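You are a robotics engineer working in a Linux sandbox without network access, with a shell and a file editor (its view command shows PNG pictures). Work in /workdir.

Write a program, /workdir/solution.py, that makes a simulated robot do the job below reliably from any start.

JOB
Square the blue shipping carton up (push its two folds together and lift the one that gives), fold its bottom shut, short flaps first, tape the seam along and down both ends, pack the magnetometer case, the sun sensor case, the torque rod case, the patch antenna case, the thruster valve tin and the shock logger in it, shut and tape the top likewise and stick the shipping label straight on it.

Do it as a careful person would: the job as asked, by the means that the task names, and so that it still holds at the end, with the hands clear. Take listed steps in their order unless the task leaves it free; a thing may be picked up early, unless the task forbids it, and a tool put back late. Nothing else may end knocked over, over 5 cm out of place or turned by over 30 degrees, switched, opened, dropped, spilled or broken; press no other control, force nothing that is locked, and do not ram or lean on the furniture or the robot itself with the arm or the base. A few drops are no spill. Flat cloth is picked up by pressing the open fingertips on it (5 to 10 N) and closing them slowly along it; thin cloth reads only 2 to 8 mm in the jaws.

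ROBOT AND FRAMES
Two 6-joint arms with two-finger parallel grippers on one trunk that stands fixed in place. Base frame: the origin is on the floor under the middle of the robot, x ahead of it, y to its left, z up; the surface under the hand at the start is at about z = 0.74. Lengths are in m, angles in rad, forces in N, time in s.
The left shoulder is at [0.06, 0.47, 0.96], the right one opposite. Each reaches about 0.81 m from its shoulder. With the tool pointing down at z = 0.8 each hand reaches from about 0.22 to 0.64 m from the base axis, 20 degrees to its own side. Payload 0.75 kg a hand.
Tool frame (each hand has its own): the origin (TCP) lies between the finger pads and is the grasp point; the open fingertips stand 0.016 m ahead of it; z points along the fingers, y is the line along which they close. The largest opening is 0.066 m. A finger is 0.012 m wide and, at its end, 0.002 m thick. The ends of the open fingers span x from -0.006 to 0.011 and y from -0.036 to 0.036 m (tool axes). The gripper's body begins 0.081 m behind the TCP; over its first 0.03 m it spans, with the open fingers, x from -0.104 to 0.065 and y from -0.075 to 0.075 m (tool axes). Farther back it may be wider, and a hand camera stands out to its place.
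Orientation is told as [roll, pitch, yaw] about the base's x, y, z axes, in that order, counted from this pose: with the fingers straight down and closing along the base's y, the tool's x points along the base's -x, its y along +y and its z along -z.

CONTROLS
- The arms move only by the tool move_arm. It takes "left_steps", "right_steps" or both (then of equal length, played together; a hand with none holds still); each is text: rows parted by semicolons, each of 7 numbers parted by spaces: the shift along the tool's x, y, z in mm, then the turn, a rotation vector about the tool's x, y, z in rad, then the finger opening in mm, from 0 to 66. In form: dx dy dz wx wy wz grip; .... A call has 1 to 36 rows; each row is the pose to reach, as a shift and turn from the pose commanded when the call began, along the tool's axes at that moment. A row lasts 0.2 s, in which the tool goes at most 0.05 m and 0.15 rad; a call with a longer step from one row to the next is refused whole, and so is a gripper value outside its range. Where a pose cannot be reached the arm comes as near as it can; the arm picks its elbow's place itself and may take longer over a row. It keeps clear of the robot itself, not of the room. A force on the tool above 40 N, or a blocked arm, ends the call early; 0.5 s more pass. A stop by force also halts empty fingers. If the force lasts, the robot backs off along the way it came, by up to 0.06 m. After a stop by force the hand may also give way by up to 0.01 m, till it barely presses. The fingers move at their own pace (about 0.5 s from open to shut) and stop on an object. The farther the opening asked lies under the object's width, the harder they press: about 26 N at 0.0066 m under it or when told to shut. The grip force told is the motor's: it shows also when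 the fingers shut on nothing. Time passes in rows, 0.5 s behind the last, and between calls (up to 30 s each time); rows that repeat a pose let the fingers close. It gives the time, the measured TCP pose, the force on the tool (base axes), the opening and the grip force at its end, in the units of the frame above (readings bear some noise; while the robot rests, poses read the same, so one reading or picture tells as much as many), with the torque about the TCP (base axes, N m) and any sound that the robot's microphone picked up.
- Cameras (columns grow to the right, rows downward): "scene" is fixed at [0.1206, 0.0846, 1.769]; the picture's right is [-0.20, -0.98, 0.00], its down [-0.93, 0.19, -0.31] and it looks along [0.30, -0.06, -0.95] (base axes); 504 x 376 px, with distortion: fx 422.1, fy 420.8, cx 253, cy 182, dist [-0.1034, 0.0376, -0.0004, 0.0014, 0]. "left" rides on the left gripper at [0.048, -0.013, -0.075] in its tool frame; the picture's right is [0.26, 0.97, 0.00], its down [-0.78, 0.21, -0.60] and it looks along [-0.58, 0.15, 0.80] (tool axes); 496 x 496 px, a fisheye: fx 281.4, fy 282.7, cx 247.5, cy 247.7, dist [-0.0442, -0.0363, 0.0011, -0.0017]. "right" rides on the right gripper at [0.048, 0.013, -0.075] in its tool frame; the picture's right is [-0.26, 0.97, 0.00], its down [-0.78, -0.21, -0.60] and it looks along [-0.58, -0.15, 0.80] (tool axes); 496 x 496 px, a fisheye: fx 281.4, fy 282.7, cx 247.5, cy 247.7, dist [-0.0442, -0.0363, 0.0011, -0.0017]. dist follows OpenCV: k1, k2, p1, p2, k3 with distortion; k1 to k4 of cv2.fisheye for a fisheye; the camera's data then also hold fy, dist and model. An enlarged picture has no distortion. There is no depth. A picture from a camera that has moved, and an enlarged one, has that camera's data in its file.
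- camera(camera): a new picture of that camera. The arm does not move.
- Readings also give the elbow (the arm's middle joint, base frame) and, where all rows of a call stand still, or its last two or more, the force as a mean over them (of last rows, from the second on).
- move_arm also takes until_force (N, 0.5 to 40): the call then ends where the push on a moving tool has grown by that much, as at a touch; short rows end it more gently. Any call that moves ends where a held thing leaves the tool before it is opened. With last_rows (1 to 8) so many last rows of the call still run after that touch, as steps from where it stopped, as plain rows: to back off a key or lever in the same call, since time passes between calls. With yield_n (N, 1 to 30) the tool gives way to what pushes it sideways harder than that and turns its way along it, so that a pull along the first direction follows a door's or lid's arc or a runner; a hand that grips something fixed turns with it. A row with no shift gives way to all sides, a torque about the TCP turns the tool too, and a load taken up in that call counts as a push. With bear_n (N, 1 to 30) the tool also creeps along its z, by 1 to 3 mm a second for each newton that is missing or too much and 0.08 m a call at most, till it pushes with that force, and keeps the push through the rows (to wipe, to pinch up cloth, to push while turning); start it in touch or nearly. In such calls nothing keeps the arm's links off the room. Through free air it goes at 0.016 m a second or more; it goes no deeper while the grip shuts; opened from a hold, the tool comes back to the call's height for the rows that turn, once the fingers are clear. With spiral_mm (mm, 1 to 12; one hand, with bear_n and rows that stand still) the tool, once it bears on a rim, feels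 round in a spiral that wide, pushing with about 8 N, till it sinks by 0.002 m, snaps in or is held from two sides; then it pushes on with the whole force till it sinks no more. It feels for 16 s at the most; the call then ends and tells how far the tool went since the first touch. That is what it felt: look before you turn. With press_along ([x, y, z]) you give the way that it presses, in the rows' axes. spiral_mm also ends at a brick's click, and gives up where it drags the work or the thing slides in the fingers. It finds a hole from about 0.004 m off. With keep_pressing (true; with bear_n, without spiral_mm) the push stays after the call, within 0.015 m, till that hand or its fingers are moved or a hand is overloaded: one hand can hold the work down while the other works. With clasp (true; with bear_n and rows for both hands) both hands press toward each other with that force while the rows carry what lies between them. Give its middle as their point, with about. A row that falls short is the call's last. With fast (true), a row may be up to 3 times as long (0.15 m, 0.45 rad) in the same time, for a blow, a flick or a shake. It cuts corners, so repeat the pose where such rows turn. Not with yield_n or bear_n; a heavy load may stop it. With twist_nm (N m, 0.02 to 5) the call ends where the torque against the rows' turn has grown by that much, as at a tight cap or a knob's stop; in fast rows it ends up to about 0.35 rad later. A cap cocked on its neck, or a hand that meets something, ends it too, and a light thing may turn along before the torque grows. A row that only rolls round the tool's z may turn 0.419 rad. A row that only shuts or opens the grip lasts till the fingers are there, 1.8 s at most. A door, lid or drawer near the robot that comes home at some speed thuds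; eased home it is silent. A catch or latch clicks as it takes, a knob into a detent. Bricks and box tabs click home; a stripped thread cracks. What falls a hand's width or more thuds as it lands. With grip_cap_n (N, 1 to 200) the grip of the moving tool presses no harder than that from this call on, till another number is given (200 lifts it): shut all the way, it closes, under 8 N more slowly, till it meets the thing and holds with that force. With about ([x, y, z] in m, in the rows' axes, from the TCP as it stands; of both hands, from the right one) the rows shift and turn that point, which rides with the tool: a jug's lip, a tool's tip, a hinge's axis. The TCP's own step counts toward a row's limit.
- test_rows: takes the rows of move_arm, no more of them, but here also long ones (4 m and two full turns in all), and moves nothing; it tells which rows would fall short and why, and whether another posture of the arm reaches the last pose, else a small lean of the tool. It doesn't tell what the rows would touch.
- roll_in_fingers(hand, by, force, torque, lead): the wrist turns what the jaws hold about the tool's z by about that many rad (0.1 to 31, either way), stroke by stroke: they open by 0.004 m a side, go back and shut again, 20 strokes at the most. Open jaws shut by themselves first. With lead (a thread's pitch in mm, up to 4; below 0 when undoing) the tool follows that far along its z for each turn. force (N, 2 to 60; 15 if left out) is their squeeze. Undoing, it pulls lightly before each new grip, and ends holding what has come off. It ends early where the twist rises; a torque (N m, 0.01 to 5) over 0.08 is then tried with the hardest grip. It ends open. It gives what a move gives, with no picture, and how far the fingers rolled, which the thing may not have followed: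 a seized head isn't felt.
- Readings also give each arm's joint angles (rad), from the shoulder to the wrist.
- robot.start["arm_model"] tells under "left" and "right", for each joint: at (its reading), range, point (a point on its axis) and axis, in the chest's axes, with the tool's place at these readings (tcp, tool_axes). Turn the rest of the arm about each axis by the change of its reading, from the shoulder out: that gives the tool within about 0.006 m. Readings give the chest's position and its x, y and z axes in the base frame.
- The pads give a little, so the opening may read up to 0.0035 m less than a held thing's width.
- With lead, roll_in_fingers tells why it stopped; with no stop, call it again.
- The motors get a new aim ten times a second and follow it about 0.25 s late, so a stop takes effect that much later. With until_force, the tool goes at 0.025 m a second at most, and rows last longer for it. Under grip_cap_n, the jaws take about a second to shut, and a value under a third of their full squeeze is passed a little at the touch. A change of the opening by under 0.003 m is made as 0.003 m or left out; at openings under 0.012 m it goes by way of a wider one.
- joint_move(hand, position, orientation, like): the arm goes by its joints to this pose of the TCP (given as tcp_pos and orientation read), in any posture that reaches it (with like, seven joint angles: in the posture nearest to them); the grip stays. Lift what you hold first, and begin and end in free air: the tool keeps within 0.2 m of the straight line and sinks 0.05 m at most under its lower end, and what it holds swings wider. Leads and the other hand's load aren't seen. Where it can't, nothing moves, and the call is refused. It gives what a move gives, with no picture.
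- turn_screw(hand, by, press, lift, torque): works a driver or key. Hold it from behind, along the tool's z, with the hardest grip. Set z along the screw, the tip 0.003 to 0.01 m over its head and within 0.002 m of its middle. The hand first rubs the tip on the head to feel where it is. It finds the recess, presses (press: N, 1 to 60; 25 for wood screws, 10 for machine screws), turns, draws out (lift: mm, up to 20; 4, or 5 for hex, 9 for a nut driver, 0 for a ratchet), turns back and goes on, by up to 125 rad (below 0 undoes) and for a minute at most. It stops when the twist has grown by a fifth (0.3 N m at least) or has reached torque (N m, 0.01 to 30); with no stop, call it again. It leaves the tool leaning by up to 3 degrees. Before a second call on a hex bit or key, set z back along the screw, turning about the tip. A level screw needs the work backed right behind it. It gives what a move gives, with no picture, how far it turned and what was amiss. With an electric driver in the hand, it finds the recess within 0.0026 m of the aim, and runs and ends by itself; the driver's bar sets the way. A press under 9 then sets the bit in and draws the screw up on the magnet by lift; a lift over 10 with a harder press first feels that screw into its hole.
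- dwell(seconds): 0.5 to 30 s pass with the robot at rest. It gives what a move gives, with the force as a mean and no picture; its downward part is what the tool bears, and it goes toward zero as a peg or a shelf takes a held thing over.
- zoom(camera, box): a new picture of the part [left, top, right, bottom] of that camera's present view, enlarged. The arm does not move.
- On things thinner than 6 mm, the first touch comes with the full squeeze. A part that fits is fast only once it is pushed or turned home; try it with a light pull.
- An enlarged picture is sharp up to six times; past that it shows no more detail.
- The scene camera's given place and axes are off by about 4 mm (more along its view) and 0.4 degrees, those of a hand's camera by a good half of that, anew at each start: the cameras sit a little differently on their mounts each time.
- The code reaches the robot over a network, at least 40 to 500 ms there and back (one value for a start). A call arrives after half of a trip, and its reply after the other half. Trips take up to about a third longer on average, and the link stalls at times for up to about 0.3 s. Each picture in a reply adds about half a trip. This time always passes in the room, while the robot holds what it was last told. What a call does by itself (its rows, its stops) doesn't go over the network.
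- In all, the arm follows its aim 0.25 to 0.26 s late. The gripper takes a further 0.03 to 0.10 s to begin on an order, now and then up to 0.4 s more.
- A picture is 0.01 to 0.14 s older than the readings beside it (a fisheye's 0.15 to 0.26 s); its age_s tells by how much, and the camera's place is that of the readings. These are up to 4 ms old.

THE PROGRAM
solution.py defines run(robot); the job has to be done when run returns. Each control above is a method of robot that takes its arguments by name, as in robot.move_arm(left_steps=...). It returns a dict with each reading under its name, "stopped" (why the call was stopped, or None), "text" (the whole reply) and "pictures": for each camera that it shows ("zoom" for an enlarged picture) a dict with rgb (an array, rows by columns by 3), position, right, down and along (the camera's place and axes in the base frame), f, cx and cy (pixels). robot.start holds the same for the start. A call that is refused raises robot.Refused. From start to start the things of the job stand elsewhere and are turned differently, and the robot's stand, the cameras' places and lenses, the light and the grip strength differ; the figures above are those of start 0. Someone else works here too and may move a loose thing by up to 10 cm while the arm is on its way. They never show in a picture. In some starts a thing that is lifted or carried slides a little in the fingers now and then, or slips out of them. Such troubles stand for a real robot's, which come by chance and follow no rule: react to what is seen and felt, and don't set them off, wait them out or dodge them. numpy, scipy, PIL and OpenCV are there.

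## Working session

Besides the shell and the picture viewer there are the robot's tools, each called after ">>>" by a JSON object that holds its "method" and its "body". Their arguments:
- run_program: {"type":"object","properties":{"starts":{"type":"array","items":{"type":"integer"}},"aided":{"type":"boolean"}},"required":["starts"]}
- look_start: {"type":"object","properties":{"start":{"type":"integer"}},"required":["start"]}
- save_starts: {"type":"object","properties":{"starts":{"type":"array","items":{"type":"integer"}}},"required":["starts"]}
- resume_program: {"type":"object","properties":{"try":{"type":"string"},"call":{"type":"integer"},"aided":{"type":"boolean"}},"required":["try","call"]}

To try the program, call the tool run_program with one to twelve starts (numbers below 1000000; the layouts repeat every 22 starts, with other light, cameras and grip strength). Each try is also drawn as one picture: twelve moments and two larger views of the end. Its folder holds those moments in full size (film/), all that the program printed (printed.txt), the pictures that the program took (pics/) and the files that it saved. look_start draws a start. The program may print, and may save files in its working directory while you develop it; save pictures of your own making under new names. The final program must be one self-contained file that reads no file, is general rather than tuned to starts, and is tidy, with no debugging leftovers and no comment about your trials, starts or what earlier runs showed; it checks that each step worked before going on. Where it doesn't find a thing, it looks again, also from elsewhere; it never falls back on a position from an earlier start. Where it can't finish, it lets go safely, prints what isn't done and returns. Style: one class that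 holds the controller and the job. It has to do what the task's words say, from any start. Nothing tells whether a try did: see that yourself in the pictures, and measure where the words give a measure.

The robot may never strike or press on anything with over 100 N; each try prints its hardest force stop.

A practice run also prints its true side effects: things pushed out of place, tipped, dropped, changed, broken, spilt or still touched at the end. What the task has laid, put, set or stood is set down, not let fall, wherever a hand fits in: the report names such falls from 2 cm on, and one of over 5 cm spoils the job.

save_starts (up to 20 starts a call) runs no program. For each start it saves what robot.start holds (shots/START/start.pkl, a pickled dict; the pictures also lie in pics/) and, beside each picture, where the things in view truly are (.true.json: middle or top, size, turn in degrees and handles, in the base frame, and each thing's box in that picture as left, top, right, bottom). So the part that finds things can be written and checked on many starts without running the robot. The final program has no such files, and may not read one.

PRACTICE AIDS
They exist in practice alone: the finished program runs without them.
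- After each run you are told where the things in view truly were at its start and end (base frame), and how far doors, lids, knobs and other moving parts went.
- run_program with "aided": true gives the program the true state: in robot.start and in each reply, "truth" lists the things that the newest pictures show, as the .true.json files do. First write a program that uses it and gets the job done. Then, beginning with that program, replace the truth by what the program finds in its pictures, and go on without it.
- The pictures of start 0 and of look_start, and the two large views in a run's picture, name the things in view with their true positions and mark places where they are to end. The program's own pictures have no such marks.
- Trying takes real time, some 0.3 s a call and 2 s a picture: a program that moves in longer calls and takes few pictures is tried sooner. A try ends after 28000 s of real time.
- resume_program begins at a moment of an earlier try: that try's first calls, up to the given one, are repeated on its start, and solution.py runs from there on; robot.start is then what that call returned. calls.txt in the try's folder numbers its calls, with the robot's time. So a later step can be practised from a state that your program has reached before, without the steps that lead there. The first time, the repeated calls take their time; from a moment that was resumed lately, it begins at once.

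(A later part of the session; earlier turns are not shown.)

```bash
cd /workdir/src; wc -l *.py; cat 30_motion.py
```

```text
   225 00_head.py
   160 05_shapes.py
   200 10_sight.py
   304 30_motion.py
   301 40_seeing.py
   223 50_square.py
   178 55_carry.py
   116 60_flaps.py
   314 65_tape.py
   261 70_pack.py
   130 75_label.py
    77 80_job.py
   136 dev.py
    21 drop.py
    16 dropdry.py
     6 dropdry2.py
    39 dry.py
    18 dry_more.py
     5 sub.py
     6 t1.py
     9 t2.py
     2 t3.py
     8 t4.py
    52 tlib.py
    17 tr.py
    12 y.py
    17 y0.py
    10 y1.py
    22 y2.py
    15 y3.py
    16 ychain.py
     8 yr.py
    11 z.py
  2935 total

class Packer:
    """The controller and the job."""

    def __init__(self, robot):
        self.robot, self.reading, self.heard, self.stopped = robot, robot.start, [], None
        self.lenses = robot.start["pictures"]
        self.mounts = {hand: inverse(self.read_pose(hand)) @ camera_pose(self.lenses[hand]) for hand in HANDS}

        # The estimate, its covariance, and for each thing that lies about the pose from which its part is counted.
        self.state = np.zeros(sum(len(spread) for spread in SPREADS.values()))
        self.doubt = np.diag(np.concatenate(list(SPREADS.values())) ** 2)
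        self.base = {}
        self.fixtures = {"platform": PLATFORM, "table": box((0.7, 0, TABLE - 0.1), (1.1, 2.4, 0.2))}
        self.edge, self.gun_place, self.lower_flaps, self.fallen = None, None, 0, set()

        # For each hand: its last command, the joint angles meant by that, and the way each joint last turned.
        self.sent, self.joints, self.side = {}, {}, {}
        self.parks = {hand: self.parking(hand, side) for hand, side in SIDES}
        self.grip, self.load = dict.fromkeys(HANDS, OPEN), dict.fromkeys(HANDS, NO_LOAD)

        # For each hand what it holds, by name and as balls; for each such thing the hand's pose on it, and its place.
        self.holding, self.held = dict.fromkeys(HANDS), {hand: [] for hand in HANDS}
        self.holds, self.taken_from = {GUN: GUN_HOLD}, {}

        # What planning has chosen: how easy its last choice is, and how the hands are held at the folds and the label.
        self.ease, self.stance, self.skew, self.amends, self.peeled = 0, {}, 0, pose(), None
        self.random = np.random.default_rng(0)
        for hand in HANDS:
            self.hold_still(hand)

    # ------------------------------------------------------------ moving

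    def call(self, control, **arguments):
        """Use a control of the robot, and keep its readings and the sounds that it tells of."""
        reply = getattr(self.robot, control)(**arguments)
        if "left_tcp_pos" in reply:
            self.reading = reply
        self.heard += re.findall(r"\b(?:rip|snap|thud)\b", reply["text"])
        return reply

    def read_pose(self, hand):
        R = Rotation.from_euler("xyz", self.reading[hand + "_orientation"]).as_matrix() @ FINGERS_DOWN
        return backed(pose(self.reading[hand + "_tcp_pos"], R), -TIP)

    def read_joints(self, hand):
        q = np.delete(self.reading[hand + "_joint angles"], 2) * JOINT_SIGN[hand]
        exact = solve(hand, self.read_pose(hand), q)
        return q if exact is None else exact

    def hold_still(self, hand):
        """Command the hand to stay where it is, so that the pose that further rows start from is known."""
        q = self.joints[hand] = self.read_joints(hand)
        self.side[hand] = np.zeros(6)
        self.sent[hand] = forward(hand, q + drag(hand, q, self.side[hand], self.load[hand]))
        T = backed(self.sent[hand], TIP)
        self.call("joint_move", hand=hand, position=T[:3, 3].tolist(),
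                  orientation=Rotation.from_matrix(T[:3, :3] @ FINGERS_DOWN).as_euler("xyz").tolist(),
                  like=np.insert(q * JOINT_SIGN[hand], 2, 0).tolist())

    def offsets(self, hand):
        """By how much the joints' true angles differ from their readings."""
        return self.state[PART["zero", hand]] + self.state[PART["play", hand]]

    def at(self, hand):
        """Where the hand truly is."""
        return forward(hand, self.read_joints(hand) + self.offsets(hand))

    def aim(self, hand):
        """Where the hand was last told to be."""
        return forward(hand, self.joints[hand] + self.offsets(hand))

    def lag(self, hand):
        """How far something holds the fingertips off their aim."""
        return self.at(hand)[:3, 3] - self.aim(hand)[:3, 3]

    def gap(self, hand):
        return self.reading[hand + "_finger_gap"]

    def send(self, rows, **options):
        """Play rows of (joint angles, opening) for one hand or both. Tells whether they ran to their end."""
        aims = {}
        for hand in rows:
            aims[hand] = [(self.sent[hand], self.grip[hand])]
            for q, opening in rows[hand]:
                self.side[hand] = np.clip(self.side[hand] + (q - self.joints[hand]) / 0.0015, -1, 1)
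                self.joints[hand], self.grip[hand] = q, opening
                aims[hand].append((forward(hand, q + drag(hand, q, self.side[hand], self.load[hand])), opening))
        fine = {hand: [] for hand in rows}
        for i in range(len(aims[hand]) - 1):
            steps = [apart(backed(a[i][0], TIP), backed(a[i + 1][0], TIP)) for a in aims.values()]
            parts = 1 + int((np.array(steps) / (0.048, 0.145)).max())
            for hand, a in aims.items():
                fine[hand] += [(blend(a[i][0], a[i + 1][0], (k + 1) / parts), a[i + 1][1]) for k in range(parts)]
        for first in range(0, len(fine[hand]), 36):
            text = {}
            for hand in rows:
                origin, lines = inverse(backed(self.sent[hand], TIP)), []
                for T, opening in fine[hand][first:first + 36]:
                    step = origin @ backed(T, TIP)
                    numbers = [*step[:3, 3] * 1000, *rotvec(step[:3, :3]), min(opening, OPEN) * 1000]
                    lines.append(" ".join(f"{n:.5f}" for n in numbers))
                    self.sent[hand] = T
                text[hand + "_steps"] = "; ".join(lines)
            reply = self.call("move_arm", **text, **options)
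            self.stopped, short = reply["stopped"], "out of reach" in reply["text"]
            for hand in HANDS if self.stopped else rows if short else ():
                self.hold_still(hand)
            for hand, name in self.holding.items():
                if name and ("left the tool" in str(self.stopped) if name == LABEL else self.gap(hand) < 0.008):
                    self.lose(hand)
            if self.stopped or short:
                return False
        return True

    def move(self, paths, speed=0.15, rest=0, **options):
        """Lead one hand or both through key poses, each a pose or a pair of pose and opening."""
        keys = {}
        for hand, path in paths.items():
            keys[hand] = [(self.aim(hand), self.grip[hand])]
            for key in path if isinstance(path, list) else [path]:
                keys[hand].append(key if isinstance(key, tuple) else (key, keys[hand][-1][1]))
        rows = {hand: [(self.joints[hand], None)] for hand in paths}
        for i in range(len(keys[hand]) - 1):
            steps = np.array([apart(k[i][0], k[i + 1][0]) for k in keys.values()])
            parts = 1 + int((steps / (0.2 * speed, min(0.125, 1.2 * speed))).max())
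            for part in range(parts):
                goals = {hand: self.joints_for(hand, blend(k[i][0], k[i + 1][0], (part + 1) / parts), rows[hand][-1][0])
                         for hand, k in keys.items()}
                shoulder = max(abs(q[1] - rows[hand][-1][0][1]) for hand, q in goals.items())
                for hand, q in goals.items():
                    between = np.linspace(rows[hand][-1][0], q, 2 + int(shoulder / (0.4 * speed + 0.002)))
                    rows[hand] += [(q, keys[hand][i + 1][1]) for q in between[1:]]
        return self.send({hand: r[1:] + r[-1:] * rest for hand, r in rows.items()}, **options)

    def joints_for(self, hand, T, near):
        """What the joints have to read for the hand to be at a pose, or as near as it gets to one just out of reach."""
        T = shifted(T, unit(SHOULDER[hand] - backed(T, HAND)[:3, 3]) * np.clip(0.004 - spare_reach(hand, T), 0, 0.008))
        q = solve(hand, T, near + self.offsets(hand))
        if q is None:
            raise Failed(f"the {hand} hand can't reach {np.round(T[:3, 3], 2)}")
        return q - self.offsets(hand)

    def pressing(self, hand, T, force):
        """The aim that makes the soft arm push with a force while its fingertips are at a pose."""
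        q = solve(hand, T, self.posture(hand))
        if q is None:
            return T
        _, points, axes = chain(hand, q)
        return forward(hand, q + COMPLIANCE * (np.cross(T[:3, 3] - points, force) * axes).sum(1))

    def set_grip(self, openings, **options):
        return self.send({hand: [(self.joints[hand], g)] * 3 for hand, g in openings.items()}, **options)

    def hold(self, hand, name, hold):
        """Note that a hand, at a pose in a thing's frame, has taken that thing up."""
        self.holding[hand], self.holds[name] = name, hold
        self.held[hand] = [balls_round(placed(inverse(hold), SHAPES[name]))]
        self.taken_from.setdefault(name, self.where(name))
        del self.base[name]

    def lose(self, hand):
        """Note that what a hand held has slipped out, and break the step off."""
        name = self.holding[hand]
        self.expect(name, resting_on(self.at(hand) @ inverse(self.holds[name]), self.taken_from[name]))
        self.fallen.add(name)
        self.let_go(hand, 0.04)
        raise Failed(f"the {name} slipped out of the {hand} hand")

    def let_go(self, hand, opening):
        self.taken_from.pop(self.holding[hand], None)
        self.holding[hand], self.held[hand], self.load[hand] = None, [], NO_LOAD
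        self.set_grip({hand: opening}, grip_cap_n=200)

    # ------------------------------------------------------------ finding a way

    def surroundings(self, *but):
        """The boxes of all that is known to stand about, save the things named."""
        return np.vstack([boxes for name, boxes in self.fixtures.items() if name not in but]
                         + [self.boxes(name) for name in self.base if name not in but])

    def posture(self, hand):
        """The true joint angles that the arm was last told to take."""
        return self.joints[hand] + self.offsets(hand)

    def room(self, hand, *but, opening=None, laden=True):
        """A function of the arm's joint angles: its gap to all but the things named. An arm named counts as parked."""
        boxes, other = self.surroundings(*but), OTHER[hand]
        posture = self.parks[other] if other in but else self.posture(other)
        other = arm_balls(other, posture, self.grip[other], *self.held[other])

        def gap(q):
            balls = arm_balls(hand, q, self.grip[hand] if opening is None else opening, *self.held[hand] * laden)
            return min(clearance(balls, boxes), (cdist(balls[:, :3], other[:, :3]) - balls[:, 3:] - other[:, 3]).min())
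        return gap

    def way(self, hand, goal, opening, margin):
        """The shortest clear way to some joint angles that is found among postures round its two ends."""
        start, gap = self.posture(hand), self.room(hand, opening=opening)
        ends = [(forward(hand, q), q, gap(q)) for q in (start, goal)]

        def clear(q):
            T = forward(hand, q)
            needed = min(margin, *[own - 0.004 + 6 * margin * np.dot(apart(T, end), (1, 0.1)) for end, _, own in ends])
            return joint_room(q) > 0.03 and gap(q) > needed

        def stops():
            for end, q, _ in ends:
                for by in (0.06, 0.12, 0.2):
                    for T in (backed(end, by), shifted(end, UP * by), shifted(backed(end, by), UP * by)):
                        yield solve(hand, T, q)
            for _ in range(60):
                q = start + (goal - start) * self.random.random()
                q[:3] += (self.parks[hand] - q)[:3] * self.random.random(3) ** 2
                yield q + self.random.normal(0, 0.2, 6)

        nodes, checked, more = [start, goal], {}, stops()
        while True:
            cost = cdist(np.multiply(nodes, SWING), np.multiply(nodes, SWING)) + 0.05
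            for pair, good in checked.items():
                cost[pair] *= good
            before, route = dijkstra(cost, indices=0, return_predecessors=True)[1], [1]
            while route[0] > 0:
                route.insert(0, before[route[0]])
            if route[0] < 0:
                fresh = [q for q in more if q is not None and clear(q)]
                if not fresh:
                    return None
                nodes += fresh
                continue
            for pair in zip(route, route[1:]):
                if pair not in checked:
                    checked[pair] = all(map(clear, np.linspace(*[nodes[i] for i in pair], 3 + int(cost[pair] / 0.02))))
                if not checked[pair]:
                    break
            else:
                return [nodes[i] for i in route]

    def travel(self, hand, goal, opening=None, near=None, speed=0.2):
        """Take the hand through free air to a pose or to joint angles."""
        q = goal if np.ndim(goal) == 1 else solve(hand, goal, near)
        opening = self.grip[hand] if opening is None else opening
        for _ in range(3):
            ways = (self.way(hand, q, opening, margin) for margin in (0.035, 0.025, 0.018, 0.012) if q is not None)
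            way = next(filter(None, ways), None)
            if not way:
                raise Failed(f"there is no clear way for the {hand} hand")
            self.forget(("play", hand))
            rows = []
            for a, b in zip(way, way[1:]):
                poses = [forward(hand, between) for between in np.linspace(a, b, 9)]
                parts = 1 + int(8 * (np.array(list(map(apart, poses, poses[1:]))) / (0.2 * speed, 0.65 * speed)).max())
                rows += [(between - self.offsets(hand), opening) for between in np.linspace(a, b, parts + 1)[1:]]
            if self.send({hand: rows}) and np.abs(self.read_joints(hand) - self.joints[hand]).max() < 1:
                return
            if self.stopped:
                break
            self.hold_still(hand)
        raise Failed(f"the {hand} hand was stopped on its way")

    def parking(self, hand, side):
        """Joint angles with which an arm is folded up at its side, and hides little from the scene camera."""
        eye = camera_pose(self.lenses[SCENE])[:3, 3]
        rays = unit(level_grid((0.27, -0.62), (0.75, 0.53), 0.03, TABLE).reshape(-1, 1, 3) - eye)

        def hidden(q):
            balls = arm_balls(hand, q, OPEN)
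            return (np.linalg.norm(np.cross(rays, balls[:, :3] - eye), axis=2) < balls[:, 3]).any(1).mean()

        return min((vec(side * turn, -0.75, 2.2, 0, 1.55, 0) for turn in (1, 1.5)), key=lambda q: hidden(q) // 0.02)

    def park(self, *hands):
        """Take arms to their sides, out of the way and out of the scene camera's view."""
        for hand in hands:
            if np.abs(self.joints[hand] - self.parks[hand]).max() > 0.2:
                self.travel(hand, self.parks[hand])

    def easiest(self, what, choices, paths, *but, least=0, most=0.9, **hand_as):
        """Of several choices the one whose paths, given for each hand, are easiest; the earlier of equal ones.

        Gives that choice and, for each hand, the joint angles to begin with; self.ease tells how easy it is.
        """
        gaps = {hand: self.room(hand, *HANDS, *but, **hand_as) for hand in HANDS}
        self.ease, best = least, None
        for choice in choices:
            if self.ease >= most:
                break
            tried = {hand: rehearse(hand, poses, gaps[hand], least=self.ease) for hand, poses in paths(choice).items()}
            ease = min(most, *[ease for ease, _ in tried.values()])
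            if ease > self.ease * (1.05 if best else 1):
                self.ease, best = ease, (choice, {hand: q for hand, (_, q) in tried.items()})
        if not best:
            raise Failed(f"there is no room to {what}")
        return best

    def ease_of(self, *searches, most=0.9):
        """How easy the hardest of several things is, each given as the choices and paths for easiest()."""
        try:
            for choices, paths, opening in searches:
                self.easiest("", choices, paths, CARTON, opening=opening, most=most)
                most = self.ease
        except Failed:
            return 0
        return most
```

```bash
cd /workdir/src; cat 40_seeing.py
```

```text
    # ------------------------------------------------------------ seeing

    def forget(self, key, spread=None, value=0):
        """Begin anew with one part of the estimate."""
        part = PART[key]
        self.state[part] = value
        self.doubt[part], self.doubt[:, part] = 0, 0
        self.doubt[part, part] = np.diag(np.square(SPREADS[key] if spread is None else spread))

    def expect(self, name, T, shift=0.03, turn=0.3):
        """Take a thing to lie at about this pose, unsure only of its place and its turn on the level."""
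        self.base[name] = T
        self.forget(name, vec(shift, shift, 5 * EXACT, EXACT, EXACT, EXACT if name == TIN else turn))

    def where(self, name, state=None):
        """A thing's pose, as the estimate has it."""
        change, T = (self.state if state is None else state)[PART[name]], self.base[name]
        return shifted(turned(T, change[3:], T[:3, 3]), change[:3])

    def boxes(self, name, state=None, seen=False):
        """A thing's boxes, or those of them whose outline is looked for."""
        T = self.where(name, state)
        if name != CARTON:
            return placed(T, (OUTLINES if seen else SHAPES)[name])
        shear, *upper = (self.state if state is None else state)[PART[FOLDS]]
        boxes = placed(T, carton_boxes(shear, upper, self.lower_flaps))
        boxes[:, 0, 2] += TABLE - corners(boxes)[..., 2].min() + T[2, 3] - self.base[name][2, 3]
        return boxes

    def touches_table(self, hand):
        """Correct the estimate by the hand's lower fingertip lying on the table, unless it is too far off for that."""
        T, points, axes = chain(hand, self.read_joints(hand) + self.offsets(hand))
        tip = min(apply(T, np.outer((-1, 1), (0, self.gap(hand) / 2 + 0.002, 0))), key=lambda p: p[2])
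        if abs(TABLE - tip[2]) < 0.005:
            slope = np.zeros(len(self.state))
            slope[PART["zero", hand]] = slope[PART["play", hand]] = np.cross(axes, tip - points)[:, 2]
            gain = self.doubt @ slope / (slope @ self.doubt @ slope + 0.0003 ** 2)
            self.state += gain * (TABLE - tip[2])
            self.doubt -= np.outer(gain, slope @ self.doubt)

    def true_camera(self, view, state):
        """The pose that the camera of a view truly had, and how the estimate shifts and turns that."""
        camera, T, frame = view["camera"], view["told"], view["told"][:3, :3]
        effect = np.zeros((6, len(state)))
        if camera != SCENE:
            q = view["joints"] + state[PART["zero", camera]] + state[PART["play", camera]]
            hand, points, axes = chain(camera, q)
            T = hand @ inverse(forward(camera, view["joints"])) @ T
            frame = T[:3, :3]
            by_joints = np.c_[np.cross(axes, T[:3, 3] - points), axes].T
            effect[:, PART["zero", camera]] = effect[:, PART["play", camera]] = by_joints
        effect[:, PART["mount", camera]] = np.kron(np.eye(2), frame)
        mount = state[PART["mount", camera]]
        return T @ pose(mount[:3], rot(mount[3:])), effect

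    def view(self, camera, points=None, margin=0.03):
        """An enlarged picture that takes in these points, or all there is to see."""
        lens = self.lenses[camera]
        size = np.array(lens["rgb"].shape[1::-1])
        low, high = np.zeros(2), size - 1.0
        if camera != SCENE:
            self.call("dwell", seconds=0.5)
        if points is not None:
            T = camera_pose(lens) if camera == SCENE else self.at(camera) @ self.mounts[camera]
            p = apply(inverse(T), np.reshape(points, (-1, 3)))
            pixels = lens_pixels(lens, (p[:, None] + CORNERS * (margin, margin, 0)).reshape(-1, 3))
            middle, half = (pixels.min(0) + pixels.max(0)) / 2, np.maximum(np.ptp(pixels, axis=0) / 2, size / 14)
            low, high = np.clip(middle - half, 0, size - 41), np.clip(middle + half, 40, size - 1)
        picture = self.call("zoom", camera=camera, box=[int(v) for v in (*low, *high)])["pictures"]["zoom"]
        view = dict(camera=camera, rgb=picture["rgb"], told=camera_pose(picture), f=picture["f"],
                    centre=vec(picture["cx"], picture["cy"]), joints=camera in HANDS and self.read_joints(camera))
        view["pose"] = self.true_camera(view, self.state)[0]
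        body = {hand: arm_balls(hand, self.read_joints(hand) + self.offsets(hand), self.gap(hand), *self.held[hand])
                for hand in HANDS}
        if camera != SCENE:
            body[camera] = body[camera][:2 * len(FINGER)]
        balls = np.vstack(list(body.values()))
        cubes = np.concatenate([balls[:, None, :3], view["pose"][:3, :3].T * balls[:, 3, None, None]], axis=1)
        view["hidden"] = silhouette(view, cubes)
        return view

    def fit(self, name, view, reach, shown=0.35):
        """Lay a thing's outline, of which at least some share has to be shown, on a view.

        Gives the share of it that fits, the estimate and that one's doubt.
        """
        free = np.r_[PART[name], PART[FOLDS]] if name == CARTON else np.r_[PART[name]]
        view, state, like = dict(view), self.state.copy(), likeness(name, view)
        if name in ITEMS or (name, view["camera"]) == (GUN, SCENE):
            before_it = self.boxes(CARTON)[slice(None) if view["camera"] == SCENE else UPPER_FLAPS]
            view["hidden"] = view["hidden"] | silhouette(view, grown(before_it, 0.003))
        known = np.linalg.inv(self.doubt)
        for reach in np.geomspace(max(reach, 0.004), 0.003, 3 + int(reach ** 0.5 * 25)):
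            view["pose"], effect = self.true_camera(view, state)
            boxes = self.boxes(name, state, True)
            edge, share, normals = rim(view, boxes)
            if len(edge) < 12:
                return 0, self.state, self.doubt
            points = rim_points(boxes, edge, share)
            local = apply(inverse(view["pose"]), points)
            pixel = local[:, 2] / view["f"]
            miss, in_sight = find_edges(view, like, project(view, points), normals, np.maximum(reach / pixel, 3))
            found, miss = np.isfinite(miss), np.nan_to_num(miss) * pixel
            across = np.c_[normals, -(normals * local[:, :2]).sum(1) / local[:, 2]] @ view["pose"][:3, :3].T
            slope = -np.c_[across, np.cross(points - view["pose"][:3, 3], across)] @ effect
            for i in free[np.diag(self.doubt)[free] > 2 * EXACT ** 2]:
                nudged = self.boxes(name, state + 1e-5 * (np.arange(len(state)) == i), True)
                slope[:, i] = ((rim_points(nudged, edge, share) - points) * across).sum(1) / 1e-5
            noise, step = np.hypot(0.0015, pixel) + (reach - 0.003) / 2, np.zeros(len(state))
            for _ in range(4):
                weight = found / noise ** 2 / (1 + ((miss - slope @ step) / np.maximum(reach / 3, pixel)) ** 2)
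                sureness = known + slope.T * weight @ slope
                step = np.linalg.solve(sureness, slope.T @ (weight * miss) + known @ (self.state - state))
            state += step
        fits = found & (np.abs(miss - slope @ step) < 0.0015 + pixel)
        return fits.sum() / max(in_sight.sum(), shown * len(edge)), state, np.linalg.inv(sureness)

    def see(self, name, camera=SCENE, reach=0.03, shown=0.35):
        """Look at a thing that is about where it is taken to be. Tells whether it was seen there."""
        view = self.view(camera, corners(self.boxes(name)), reach + 0.01)
        share, state, doubt = self.fit(name, view, reach, shown)
        if share >= ENOUGH:
            self.state, self.doubt = state, doubt
        return share >= ENOUGH

    def looks_like(self, name, points, camera=SCENE, margin=0.03):
        """How much each of some points looks like a thing, from 0 to 1, in a new picture."""
        view = self.view(camera, points, margin)
        return sample(likeness(name, view), project(view, points))

    def gaze(self, hand, point, distance, lean, roll):
        """Joint angles at which the hand's camera has a point ahead of the fingers; lean is outward and sideways."""
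        out = unit((point - SHOULDER[hand]) * (1, 1, 0))
        along = unit(out * math.tan(lean[0]) + np.cross(UP, out) * math.tan(lean[1]) - UP)
        T = facing(point - along * distance, along, x=-rot(UP * roll) @ out)
        return solve(hand, T @ pose((-0.03, 0, 0)))

    def look_from_above(self, hand, point, distance, lean=(0.2, 0), roll=0.0):
        """Bring the hand's camera over a point, leaning outward as far as the reach needs. Tells whether it could."""
        gap = self.room(hand)
        for further, more in itertools.product((0, 0.06, 0.12), (0, 0.2, 0.4, 0.6, -0.3)):
            q = self.gaze(hand, point, distance + further, (lean[0] + more, lean[1]), roll)
            if q is not None and gap(q) > 0.04:
                self.travel(hand, q)
                return True
        return False

    def scan(self, camera, area, side=0.55):
        """Views of an area of the table, given by two corners, tile by tile."""
        counts = np.ceil(np.ptp(area, axis=0) / side).astype(int)
        size = np.ptp(area, axis=0) / counts
        tiles = [area[0] + size * index + np.outer((0, 1), size) for index in np.ndindex(*counts)]
        return [(self.view(camera, corners(box((*tile.mean(0), TABLE + 0.04), (*size, 0.08))), 0.05), tile)
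                for tile in tiles]

    def seek(self, name, scan):
        """Try the places in a scan that look most like a thing. Tells whether it is at one of them."""
        before = self.state.copy(), self.doubt.copy(), self.base[name]
        turns = np.radians({CARTON: np.arange(-48, 49, 3), GUN: np.arange(0, 360, 4), LABEL: np.arange(-60, 61, 5),
                            BOARD: np.arange(-30, 31, 2), TIN: [0]}.get(name, np.arange(0, 180, 10)))
        self.loosen(name)
        camera, places = scan[0][0]["camera"], []
        for T in ways_to_lie(name) if name in self.fallen else [self.where(name)]:
            self.expect(name, T)
            for view, tile in scan:
                found = likely_places(view, likeness(name, view), self.boxes(name, seen=True), T[:3, 3], tile, turns)
                places += [(score, pose((x, y, T[2, 3]), rot(UP * turn) @ T[:3, :3])) for score, x, y, turn in found
                           if x > self.edge and not (name in ITEMS and self.screens(BOARD, (x, y, T[2, 3])))]
        for _, T in sorted(places, key=lambda place: -place[0])[:4]:
            self.expect(name, T, 0.015, 0.15)
            reach = 0.015 if camera in HANDS else 0.012 if name in (CARTON, GUN) else 0.008
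            if self.see(name, camera, reach, shown=0.35 if name == CARTON else 0.8):
                self.fallen.discard(name)
                return True
        self.state, self.doubt, self.base[name] = before
        return False

    def find(self, name, area, scan=None):
        """Search an area for a thing: with the scene camera, with the arms out of its way, and from the hands."""
        if self.seek(name, scan or self.scan(SCENE, area)):
            return
        free = [hand for hand in HANDS if not self.held[hand] and np.linalg.norm(self.lag(hand)) < 0.015]
        self.park(*free)
        if self.seek(name, self.scan(SCENE, area, 0.35)):
            return
        points = level_grid(np.maximum(area[0], (self.edge, -1)) + 0.04, area[1], 0.11, TABLE).reshape(-1, 3)
        for point in sorted(points, key=lambda point: math.dist(point[:2], np.mean(area, 0))):
            for hand in sorted(free, key=lambda hand: math.dist(SHOULDER[hand], point))[:1]:
                self.park(*[other for other in free if other != hand])
                nearer = point + unit((SHOULDER[hand] - point) * (1, 1, 0)) * 0.06
                if self.look_from_above(hand, nearer, 0.25) and self.seek(name, self.scan(hand, around(point, 0.07))):
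                    return
        self.park(*free)
        if not self.seek(name, self.scan(SCENE, WORKTOP)):
            raise Failed(f"the {name} is nowhere to be seen")

    def screens(self, name, point):
        """Tells whether a thing is in the way of the scene camera's view of a point."""
        sight = beads((point, camera_pose(self.lenses[SCENE])[:3, 3], 0.015))
        return name in self.base and clearance(sight, self.boxes(name)) < 0

    def check_place(self, name, surely=False):
        """Make sure of where a thing is, which someone may have moved. Tells whether it is where it was.

        Unless it has to be sure, a thing behind the carton is left to be looked at by the hand that takes it.
        """
        T = self.where(name)
        self.loosen(name, 0.005, 0.05)
        excused = name in (*ITEMS, GUN) and not surely and self.screens(CARTON, T[:3, 3])
        if name in self.fallen or not (self.see(name, SCENE, 0.012) or excused):
            self.find(name, around(T[:3, 3], 0.15))
        return not self.has_moved(name, T)

    def expect_carton(self, T, folds, spread=STANDING):
        """Guess at the carton's pose and its folds' angles. Flaps that have never been folded stand quite straight."""
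        straight = np.r_[False, np.abs(folds[1:]) < 15]
        self.expect(CARTON, T, 0.02, 0.1)
        self.forget(FOLDS, np.where(straight, 0.02, spread), np.where(straight, 0, np.radians(folds)))

    def see_guesses(self, guesses, spread=STANDING):
        """Find the carton by the best of some guesses at its pose and at the angles of its shear and upper flaps."""
        view, fits = self.view(SCENE, [T[:3, 3] for T, _ in guesses], 0.24), []
        for search in (False, True):
            for T, folds in guesses:
                self.expect_carton(T, folds, spread)
                if search:
                    self.seek(CARTON, [(view, around(T[:3, 3], 0.15))])
                fits.append((*self.fit(CARTON, view, 0.01 if search else 0.025), self.base[CARTON]))
                if fits[-1][0] > 0.78:
                    break
            share, self.state, self.doubt, self.base[CARTON] = max(fits, key=lambda fit: fit[0])
            if share > 0.7:
                return
        self.check_place(CARTON)

    def look_round(self):
        """Make sure of where the loose things lie."""
        names = [name for name in (*ITEMS, GUN) if name in self.base]
        view = self.view(SCENE, [self.where(name)[:3, 3] for name in names], 0.1)
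        for name in names:
            self.loosen(name, 0.003, 0.03)
            if self.fit(name, view, 0.008)[0] < ENOUGH:
                self.check_place(name)

    def loosen(self, name, shift=0.03, turn=0.3):
        """Allow that a thing has shifted and turned on the level."""
        T = self.where(name)
        self.expect(name, pose((*T[:2, 3], self.base[name][2, 3]), T[:3, :3]), shift, turn)

    def survey(self):
        """Find all that the job needs, and what stands round it."""
        self.park(*sorted(HANDS, key=lambda hand: abs(self.at(hand)[1, 3]), reverse=True))
        whole = self.view(SCENE, corners(box((0.5, 0, TABLE), (0.75, 1, 0))))
        self.edge = table_edge(whole)
        self.forget(FOLDS, [0.003] + [EXACT] * 4, (rad(2), 0, 0, 0, 0))
        self.expect(CARTON, facing((0.4, 0, TABLE), (-1, 0, 0), x=(0, 1, 0)))
        middle = np.array(((0.25, -0.35), (0.65, 0.2)))
        self.find(CARTON, middle, [(whole, middle)])
        behind = np.array(((0.55, -0.35), (0.9, 0.35)))
        self.expect(BOARD, pose((*behind.mean(0), TABLE + HEIGHTS[BOARD])))
        if not (self.seek(BOARD, [(whole, behind)]) or self.seek(BOARD, self.scan(SCENE, behind))):
            del self.base[BOARD]
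        for names, area in ((ITEMS, ((0.22, -0.25), (0.74, 0.6))), ((GUN, LABEL), ((0.32, -0.68), (0.82, -0.2)))):
            scan = self.scan(SCENE, area)
            for name in names:
                self.expect(name, pose((*np.mean(area, 0), TABLE + HEIGHTS[name])))
                self.find(name, area, scan)
        self.fixtures["feeder"] = placed(self.where(LABEL), FEEDER)

    def calibrate(self):
        """Learn where the joints' zero points truly are from each hand's views of the flat carton."""
        for hand, side in SIDES:
            seen = 0
            for along, distance, lean, roll in ((0.05, 0.26, (0.3, 0), 0.9), (0.12, 0.17, (0.1, 0.5), -0.3),
                                                (0, 0.18, (0.7, 0), 0), (0.08, 0.2, (0.2, -0.5), 1.3)):
                point = apply(self.where(CARTON), (along * side, 0, 0))
                if self.look_from_above(hand, point, distance, (lean[0], lean[1] * side), roll * side):
                    seen += (self.see(CARTON, hand, 0.035)
                             or not self.check_place(CARTON) and self.see(CARTON, hand, 0.035))
            self.park(hand)
            if not seen:
                raise Failed(f"the {hand} hand's camera doesn't show the carton")

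    def approach(self, name, plan):
        """Bring hands near a thing, as plan() gives their joint angles and openings, and see that it is still there."""
        for _ in range(4):
            goals = plan()
            for hand, (q, opening) in goals.items():
                self.travel(hand, q, opening)
            before = self.where(name)
            self.loosen(name, 0.004, 0.03)
            seen = [self.see(name, hand, 0.01) for hand in goals]
            if (any(seen) or self.see(name, SCENE, 0.01)) and not self.has_moved(name, before):
                return
            self.park(*goals)
            self.check_place(name, surely=True)
        raise Failed(f"the {name} isn't where it was seen")

    def has_moved(self, name, before, by=0.014):
        return name in self.fallen or np.dot(apart(before, self.where(name)), (1, 0.05)) > by
```

```bash
cd /workdir; cat src/00_head.py
```

```text
"""Square up, tape, pack and label a shipping carton with two arms.

Poses are 4 x 4 matrices in the base frame. A hand's pose is that of the point between its fingertips.

The things are found by laying the outlines of simple box models on the pictures. The same estimate holds the errors
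of the joints' readings and of the cameras' mounts, so each look from a hand also corrects that arm. A motion is
rehearsed on a model of the arm, among the known things, before it is made. The arms are soft: they press by aiming
beyond what they touch, and feel by how far they trail their aim.
"""
import itertools
import math
import re

import cv2
import numpy as np
from scipy.sparse.csgraph import dijkstra
from scipy.spatial.distance import cdist
from scipy.spatial.transform import Rotation

LEFT, RIGHT = HANDS = ("left", "right")
OTHER, SIDES = {LEFT: RIGHT, RIGHT: LEFT}, ((LEFT, 1), (RIGHT, -1))
UP = np.array([0.0, 0.0, 1.0])
TABLE = 0.74
rad = math.radians


class Failed(Exception):
    """A step of the job could not be done."""


# ---------------------------------------------------------------- geometry

def vec(*values):
    return np.array(values, float)


def unit(v):
    return np.asarray(v, float) / np.linalg.norm(v, axis=-1, keepdims=True)


def heading(angle):
    """The level direction at an angle from the x axis."""
    return vec(math.cos(angle), math.sin(angle), 0)


def azimuth(v):
    return math.atan2(v[1], v[0])


def wrap(angle, period=2 * math.pi):
    return (angle + period / 2) % period - period / 2


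def rot(rotvec):
    return cv2.Rodrigues(np.asarray(rotvec, float))[0]


def rotvec(R):
    return Rotation.from_matrix(R).as_rotvec()


def pose(p=(0, 0, 0), R=None):
    T = np.eye(4)
    T[:3, 3] = p
    if R is not None:
        T[:3, :3] = R
    return T


def facing(p, z, x=None, y=None):
    """The pose at p with this z axis and with its x or y axis as near as can be to the one given."""
    z = unit(z)
    x = unit(np.cross(y if x is None else np.cross(z, x), z))
    return pose(p, np.column_stack([x, np.cross(z, x), z]))


def upright(p, yaw):
    return pose(p, rot(UP * yaw))


def apply(T, points):
    return np.asarray(points, float) @ T[:3, :3].T + T[:3, 3]


def inverse(T):
    return pose(-T[:3, :3].T @ T[:3, 3], T[:3, :3].T)


def shifted(T, by):
    return pose(by) @ T


def backed(T, by):
    """The hand pose drawn back along its fingers."""
    return T @ pose((0, 0, -by))


def pitched(degrees):
    return pose(R=rot((0, rad(degrees), 0)))


def rolled(degrees):
    return pose(R=rot((rad(degrees), 0, 0)))


def turned(T, by, about):
    """A pose turned by a rotation vector about a point."""
    R = rot(by)
    return pose(about - R @ about, R) @ T


def blend(A, B, t):
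    """The pose at a share of the way from one pose to another."""
    return pose(A[:3, 3] + (B[:3, 3] - A[:3, 3]) * t, A[:3, :3] @ rot(rotvec(A[:3, :3].T @ B[:3, :3]) * t))


def pointing(p, toward, tilt, **axis):
    """A hand at p whose fingers point down, but tilted by so many degrees toward a level direction."""
    return facing(p, toward * math.sin(rad(tilt)) - UP * math.cos(rad(tilt)), **axis)


def apart(A, B):
    """Distance and angle between two poses."""
    return np.linalg.norm(B[:3, 3] - A[:3, 3]), np.linalg.norm(rotvec(A[:3, :3].T @ B[:3, :3]))


# ---------------------------------------------------------------- the arms
# Joints: azimuth, shoulder, elbow, forearm roll, wrist bend, tool roll; right-handed on both arms.

SHOULDER = {LEFT: vec(0.06, 0.47, 0.96), RIGHT: vec(0.06, -0.47, 0.96)}
JOINT_SIGN = {LEFT: vec(-1, 1, 1, -1, 1, -1), RIGHT: np.ones(6)}
JOINT_LOW = vec(-3.054, -1.815, 0.035, -3.054, -1.833, -3.054)
JOINT_HIGH = vec(3.054, 1.222, 3.107, 3.054, 2.199, 3.054)
SWING = vec(0.5, 0.5, 0.4, 0.2, 0.2, 0.15)  # about how far each joint moves the hand, in m a rad
UPPER_ARM, FOREARM = vec(0.06, 0, 0.3), 0.3
HAND, TIP = 0.2157, 0.016  # from the wrist and from the TCP to the fingertips
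FINGERS_DOWN = np.diag([-1.0, 1.0, -1.0])
OPEN = 0.066
COMPLIANCE = vec(0.0062, 0.005, 0.0045, 0.011, 0.008, 0.05)  # how far each joint gives, in rad a N m
NO_LOAD = (0, (0, 0, 0))  # a mass, and its place in the hand


def chain(hand, q):
    """The fingertip pose, and a point on and the axis of each joint."""
    R, frames = np.eye(3), []
    for angle, axis in zip(q, np.eye(3)[[2, 1, 1, 2, 1, 2]]):
        R = R @ rot(axis * angle)
        frames.append((R, R @ axis))
    elbow = SHOULDER[hand] + frames[1][0] @ UPPER_ARM
    wrist = elbow + frames[2][0][:, 2] * FOREARM
    points = np.array([SHOULDER[hand], SHOULDER[hand], elbow, wrist, wrist, wrist])
    return pose(wrist + R[:, 2] * HAND, R), points, np.array([axis for _, axis in frames])


def forward(hand, q):
    return chain(hand, q)[0]


def joint_room(q):
    """How far the joints are from their nearest stop."""
    return min((q - JOINT_LOW).min(), (JOINT_HIGH - q).min())


def spare_reach(hand, T):
    """How much farther than to a pose the arm could stretch."""
    return np.linalg.norm(UPPER_ARM) + FOREARM - math.dist(backed(T, HAND)[:3, 3], SHOULDER[hand])


def postures(hand, T):
    """The two sets of joint angles that give a fingertip pose, or none if it is too far or too near."""
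    w = backed(T, HAND)[:3, 3] - SHOULDER[hand]
    d, upper, crank = np.linalg.norm(w), np.linalg.norm(UPPER_ARM), math.atan2(UPPER_ARM[0], UPPER_ARM[2])
    if not 0.1 < d < upper + FOREARM - 0.003:
        return []
    shoulder = math.atan2(math.hypot(w[0], w[1]), w[2]) - crank
    shoulder -= math.acos((upper ** 2 + d ** 2 - FOREARM ** 2) / (2 * upper * d))
    elbow = math.pi + crank - math.acos((upper ** 2 + FOREARM ** 2 - d ** 2) / (2 * upper * FOREARM))
    M = (rot(UP * azimuth(w)) @ rot((0, shoulder + elbow, 0))).T @ T[:3, :3]
    q = vec(azimuth(w), shoulder, elbow, math.atan2(M[1, 2], M[0, 2]), math.acos(np.clip(M[2, 2], -1, 1)),
            math.atan2(M[2, 1], -M[2, 0]))
    return sorted([q, wrap(q * vec(1, 1, 1, 1, -1, 1) + vec(0, 0, 0, math.pi, 0, math.pi))], key=lambda q: abs(q[3]))


def solve(hand, T, near=None):
    """Joint angles within their limits for a fingertip pose, nearest to the ones given, or None."""
    if near is None:
        return next((q for q in postures(hand, T) if joint_room(q) > 0.12), None)
    q = min((near + wrap(q - near) for q in postures(hand, T)), key=lambda q: np.abs(q - near).sum(), default=None)
    return q if q is not None and joint_room(q) > 0.03 else None


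def rehearse(hand, poses, gap=None, start=None, least=0):
    """How easily an arm follows poses, from 0 (not at all) to 1, and the joint angles to begin with.

    What counts is the least of its room in the joints, its spare reach, the bend of its wrist and its gap to things.
    """
    best, steps = (0, None), [(poses[0], True)]
    for A, B in zip(poses, poses[1:]):
        parts = 1 + int(np.dot(apart(A, B), (16, 4)))
        steps += [(blend(A, B, k / parts), False) for k in range(1, parts)] + [(B, True)]
    for q in postures(hand, poses[0]) if start is None else [start]:
        first, ease = q, 1 - 0.01 * np.abs(q[3::2]).sum()
        for T, key in steps:
            q = solve(hand, T, q)
            if q is None:
                break
            ease = min(ease, joint_room(q) / 0.3, spare_reach(hand, T) / 0.04, q[4] * np.sign(first[4]) / 0.25,
                       gap(q) / 0.02 if gap and key else 1)
            if ease <= max(best[0], least):
                break
        else:
            best = ease, first
    return best


def drag(hand, q, side, load):
    """How far each motor's aim has to lead its joint to bear the arm's weight and a load, and to beat friction."""
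    T, points, axes = chain(hand, q)
    masses = (((points[1] + points[2]) / 2, 1.2, 2), ((points[2] + points[3]) / 2, 0.9, 3), (points[3], 0.5, 4),
              (apply(T, (-0.01, 0, 0.08 - HAND)), 0.9, 6))
    weight = sum((np.cross(at - points, -9.81 * mass * UP) * axes).sum(1) * (np.arange(6) < borne_by)
                 for at, mass, borne_by in masses)
    carried = (np.cross(apply(T, load[1]) - points, -9.81 * load[0] * UP) * axes).sum(1)
    friction = vec(2.7, 10 + 0.85 * abs(weight[1]) + 2.5 * abs(carried[1]), 9.6, 3.2, 4.8, 3.6)
    return (friction * side - vec(0, 2.3, 1.4, 11, 6, 0) * weight) / 1000 - vec(0, 0.0049, 0.0105, 0, 0, 0) * carried
```

```bash
cd /workdir; grep -n "" runs/139_start1038/log.txt | sed -n '1,400p' | awk '/checkpoint 8/{p=1} p' | cut -c1-200 | head -60; ls runs/139_start1038 | head -30; cat src/dev.py
```

```text
calls.txt
f0006_carton.png
f0007_instruction.png
f0010_magnetometer.png
f0011_sun.png
f0012_torque.png
f0013_patch.png
f0014_thruster.png
f0015_shock.png
f0017_tape.png
f0018_shipping.png
f0021_carton.png
f0024_carton.png
f0027_carton.png
f0030_carton.png
f0034_carton.png
f0037_carton.png
f0040_carton.png
f0043_carton.png
f0045_magnetometer.png
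f0045_patch.png
f0045_shock.png
f0045_sun.png
f0045_tape.png
f0045_thruster.png
f0045_torque.png
f0048_torque.png
f0053_torque.png
f0054_carton.png
f0058_carton.png


import pickle, time
from PIL import Image
np.set_printoptions(precision=3, suppress=True, linewidth=200)
import builtins, os
def print(*a, **k):
    if os.getcwd() == '/tmp/dry': return builtins.print(*a, **k)
    with open('log.txt', 'a') as f: builtins.print(*a, **k, file=f)
NAMES = {'blue shipping carton': CARTON, 'red tape gun': GUN}
class Dev(Packer):
    def __init__(s, robot, resumed=False):
        s.n = 0; s.truth = {}; s.views = []; s.note(robot.start)
        if resumed: s.robot = robot; s.reading = robot.start
        else: super().__init__(robot)
    def note(s, r):
        for t in r.get('truth', []) or []: s.truth[NAMES.get(t['name'], t['name'].replace('blue shipping carton ', ''))] = t
    def call(s, control, **k):
        s.n += 1; r = super().call(control, **k); s.note(r)
        if 'heard' in r.get('text', ''): print('      <%d %s>' % (s.n, r.get('heard')))
        if 'out of reach' in r.get('text', ''): print('SHORT', s.n, [l for l in r['text'].split('\n') if 'out of reach' in l])
        if r.get('stopped'): s.show('STOP ' + str(r['stopped'])[:100])
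        return r
    def show(s, tag=''):
        o = f"[{s.n}] t={s.reading['time']:.0f} {tag}"
        for h in HANDS:
            o += f" | {h[0]} {s.at(h)[:3,3]} e{np.round(s.lag(h)*1000).astype(int)} F{np.round(s.reading[h+'_force']).astype(int)} g{s.gap(h)*1000:.1f}" + (f"/{s.reading[h+'_grip_force']:.0f}" if s.reading[h+'_grip_force'] > 2 else '')
        print(o)
    def save(s, name):
        pickle.dump({k: v for k, v in s.__dict__.items() if k not in ('robot', 'reading', 'views')}, open(name + '.pkl', 'wb')); print('checkpoint', name, 'call', s.n)
    def checkpoint(s, name): s.last = np.r_[s.reading['time'], s.reading['left_tcp_pos'], s.reading['right_tcp_pos']]; s.save(name)
    def restore(s, path):
        f = Packer.__new__(Packer); f.hold_still = lambda h: None
        try: Packer.__init__(f, s.robot)
        except Exception: pass
        del f.hold_still; s.__dict__.update(f.__dict__); s.__dict__.update(pickle.load(open(path, "rb")))
    def view(s, camera, points=None, margin=0.03):
        v = super().view(camera, points, margin); v['n'] = s.n; s.views.append(v); return v
    def drawn(s, name, view, state):
        v = dict(view, pose=s.true_camera(view, state)[0]); im = v['rgb'].copy(); im[v['hidden'] > 0] += np.uint8([25, 0, 0]) * (im[v['hidden'] > 0] < 200)
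        b = s.boxes(name, state, True); e, sh, _ = rim(v, b)
        for u in project(v, rim_points(b, e, sh)): cv2.circle(im, tuple(np.round(u * 8).astype(int).tolist()), 8, (0, 255, 0), -1, shift=3)
        return im
    def fit(s, name, view, reach, *a):
        r = super().fit(name, view, reach, *a); T = s.where(name, r[1])
        if getattr(s, 'quiet', 0): return r
        Image.fromarray(s.drawn(name, view, r[1])).save(f"f{view['n']:04d}_{name.split()[0]}.png")
        print(f"  [{view['n']}] fit {name.split()[0]} {view['camera']} {r[0]:.2f} {T[:3,3]} {math.degrees(azimuth(T[:3,0])):.1f}", np.round(np.degrees(r[1][PART[FOLDS]])) if name == CARTON else '', np.round(np.degrees(r[1][PART['zero', view['camera']]] + r[1][PART['play', view['camera']]]), 1) if view['camera'] in HANDS else '')
        return r
    def shot(s, name, cam=SCENE, p=None, r=0.22):
        v = s.view(cam, p, r)
        if name: Image.fromarray(v['rgb']).save(name + '.png')
        return v
    def told(s, tag=''):
        c = s.truth.get(CARTON); g = s.truth.get(GUN)
        print(tag, 'truth', c and (c['centre'], c['yaw'], c['tilt']), ' '.join(''.join(w[0] for w in k.split()) + f"={v['now']:.0f}" for k, v in s.truth.items() if 'now' in v), *(('gun', g['centre'], g['yaw'], g['tilt']) if g and getattr(s, 'gunlog', 0) else ()))
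    def rep(s, name=None, p=(0.38, -0.02, 0.9), r=0.22): s.show(); s.shot(name, SCENE, p, r); s.told(name or '')
    def move(s, paths, speed=0.15, rest=0, **o):
        r = super().move(paths, speed, rest, **o); s.show('mv'); return r
    def easiest(s, what, *a, **k):
        r = super().easiest(what, *a, **k); print('  easiest', what, r[0], {h: np.round(q, 1) for h, q in r[1].items()}); return r
import traceback, re, glob, json
def stages(robot, *steps, load=None):
    s = Dev(robot, bool(load))
    if load:
        st = re.search(r'start(\d+)', os.environ.get('DRY', '') or os.getcwd()); st = st and st.group(1)
        for f in sorted(glob.glob(f'/workdir/runs/*/{load}.pkl'))[::-1]:
            d = pickle.load(open(f, 'rb'))
            if os.environ.get('DRY') and f'start{st}/' in f or not os.environ.get('DRY') and np.allclose(d['last'][1:], np.r_[robot.start['left_tcp_pos'], robot.start['right_tcp_pos']], atol=0.002) and abs(d['last'][0] - robot.start['time']) < 31: s.restore(f); print('from', f); break
        else: raise SystemExit('no checkpoint')
        if os.environ.get('DRY'): s.call('dwell', seconds=0.5)
    try:
        for i, step in enumerate(steps):
            print('==', getattr(step, '__name__', step)); s.whys = 0 if i == len(steps) - 1 - int(os.environ.get('BACK', 0)) or not os.environ.get('DRY') else 99
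            if isinstance(step, str) and step[0] == '>': s.last = np.r_[s.reading['time'], s.reading['left_tcp_pos'], s.reading['right_tcp_pos']]; s.save(step[1:])
            elif isinstance(step, str): getattr(s, step)(); s.told()
            else: step(s); s.told()
    except Exception: print(traceback.format_exc()[-900:])
    s.show('end'); return s
def why(s, hand, poses, *but, opening=None):
    o = []
    for q in postures(hand, poses[0]):
        w = dict(room=9, reach=9, bend=9, gap=(9, ''))
        for i, T in enumerate(poses):
            q = solve(hand, T, q)
            if q is None: w['lost'] = i; break
            b = arm_balls(hand, q, s.grip[hand] if opening is None else opening, *s.held[hand])
            g = min([(round(clearance(b, x), 3), n[:6], i) for n, x in {**s.fixtures, **{n: s.boxes(n) for n in s.base}}.items() if n not in but])
            w.update(room=round(min(w['room'], joint_room(q)), 2), reach=round(min(w['reach'], spare_reach(hand, T)), 3), bend=round(min(w['bend'], abs(q[4])), 2), gap=min(w['gap'], g))
        o.append(str(w).replace('np.float64', ''))
    return ' || '.join(o)
def brief(c): return [brief(v) for v in c] if isinstance(c, tuple) else c if isinstance(c, str) else 'T' if np.ndim(c) > 1 else np.round(c, 3).tolist()
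def easiest_dev(s, what, choices, paths, *but, **k):
    choices = list(choices)
    try: r = Packer.easiest(s, what, choices, paths, *but, **k)
    except Failed:
        if k.get('least') or not what and not os.environ.get('THEN') or os.environ.get('WHAT', '') not in what: raise
        s.whys = getattr(s, 'whys', 0) + 1
        for c in choices[::1 + len(choices) // int(os.environ.get('WHY', 4))] * (s.whys <= int(os.environ.get('WHYS', 0 if os.environ.get('DRY') else 2))):
            for h, p in paths(c).items(): print('   why', brief(c), h, why(s, h, p, *but, opening=k.get('opening')))
        raise
    if not what: return r
    e = {h: round(rehearse(h, p, s.room(h, *HANDS, *but, opening=k.get('opening'), laden=k.get('laden', True)), r[1][h])[0], 2) for h, p in paths(r[0]).items()}
    s.lines = getattr(s, 'lines', {}); s.lines[what, tuple(r[1])] = ('  easiest', what, brief(r[0]), {h[0]: (float(e[h]), np.round(q, 1).tolist()) for h, q in r[1].items()}); return r
Dev.easiest = easiest_dev

def travel_dev(s, *a, **k):
    for l in getattr(s, 'lines', {}).values(): print(*l)
    s.lines = {}; return Packer.travel(s, *a, **k)
Dev.travel = travel_dev

def upper_side_dev(s, T):
    r = Packer.upper_side(s, T); view = s.views[-1]
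    middle = upright((*placed(T, s.hull())[0, 0, :2], TABLE + 0.18), azimuth(T[:3, 0]))
    top = apply(middle, level_grid((-0.09, -0.066), (0.09, 0.066), 0.003, 0))
    print('  UPPER', r, 'expected', round(T[2, 2]), [round(float(sample(likeness(name, view), project(view, top)).mean()), 3) for name in (TAPE, LABEL)])
    return r
Dev.upper_side = upper_side_dev

def looks_like_dev(s, name, points, camera=SCENE, margin=0.03):
    r = Packer.looks_like(s, name, points, camera, margin)
    if name != TAPE and not os.environ.get('DRY'):
        v = s.views[-1]; im = v['rgb'].copy(); like = likeness(name, v)
        for u in project(v, points): cv2.circle(im, tuple(np.round(u * 8).astype(int).tolist()), 8, (0, 255, 0), -1, shift=3)
        Image.fromarray(np.hstack([im, np.uint8(np.dstack([like * 255] * 3))])).save(f"k{s.n:04d}_{name.split()[0]}.png"); print('  LIKE', s.n, name, camera, '%.2f' % r.mean())
    return r
Dev.looks_like = looks_like_dev

def slide_flat_dev(s): print('NOTE slide_flat', s.where(CARTON)[:2, 3]); r = Packer.slide_flat(s); print('NOTE to', s.where(CARTON)[:2, 3]); return r
Dev.slide_flat = slide_flat_dev

def see_held_dev(s, name, *a):
    r = Packer.see_held(s, name, *a)
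    if name == LABEL and r: L = inverse(s.label_spot()) @ s.at(RIGHT) @ inverse(s.holds[LABEL]); print('LINE', round(math.degrees(azimuth(L[:3, 1]) - SQUARE), 1), L[:3, 3])
    return r
Dev.see_held = see_held_dev
```

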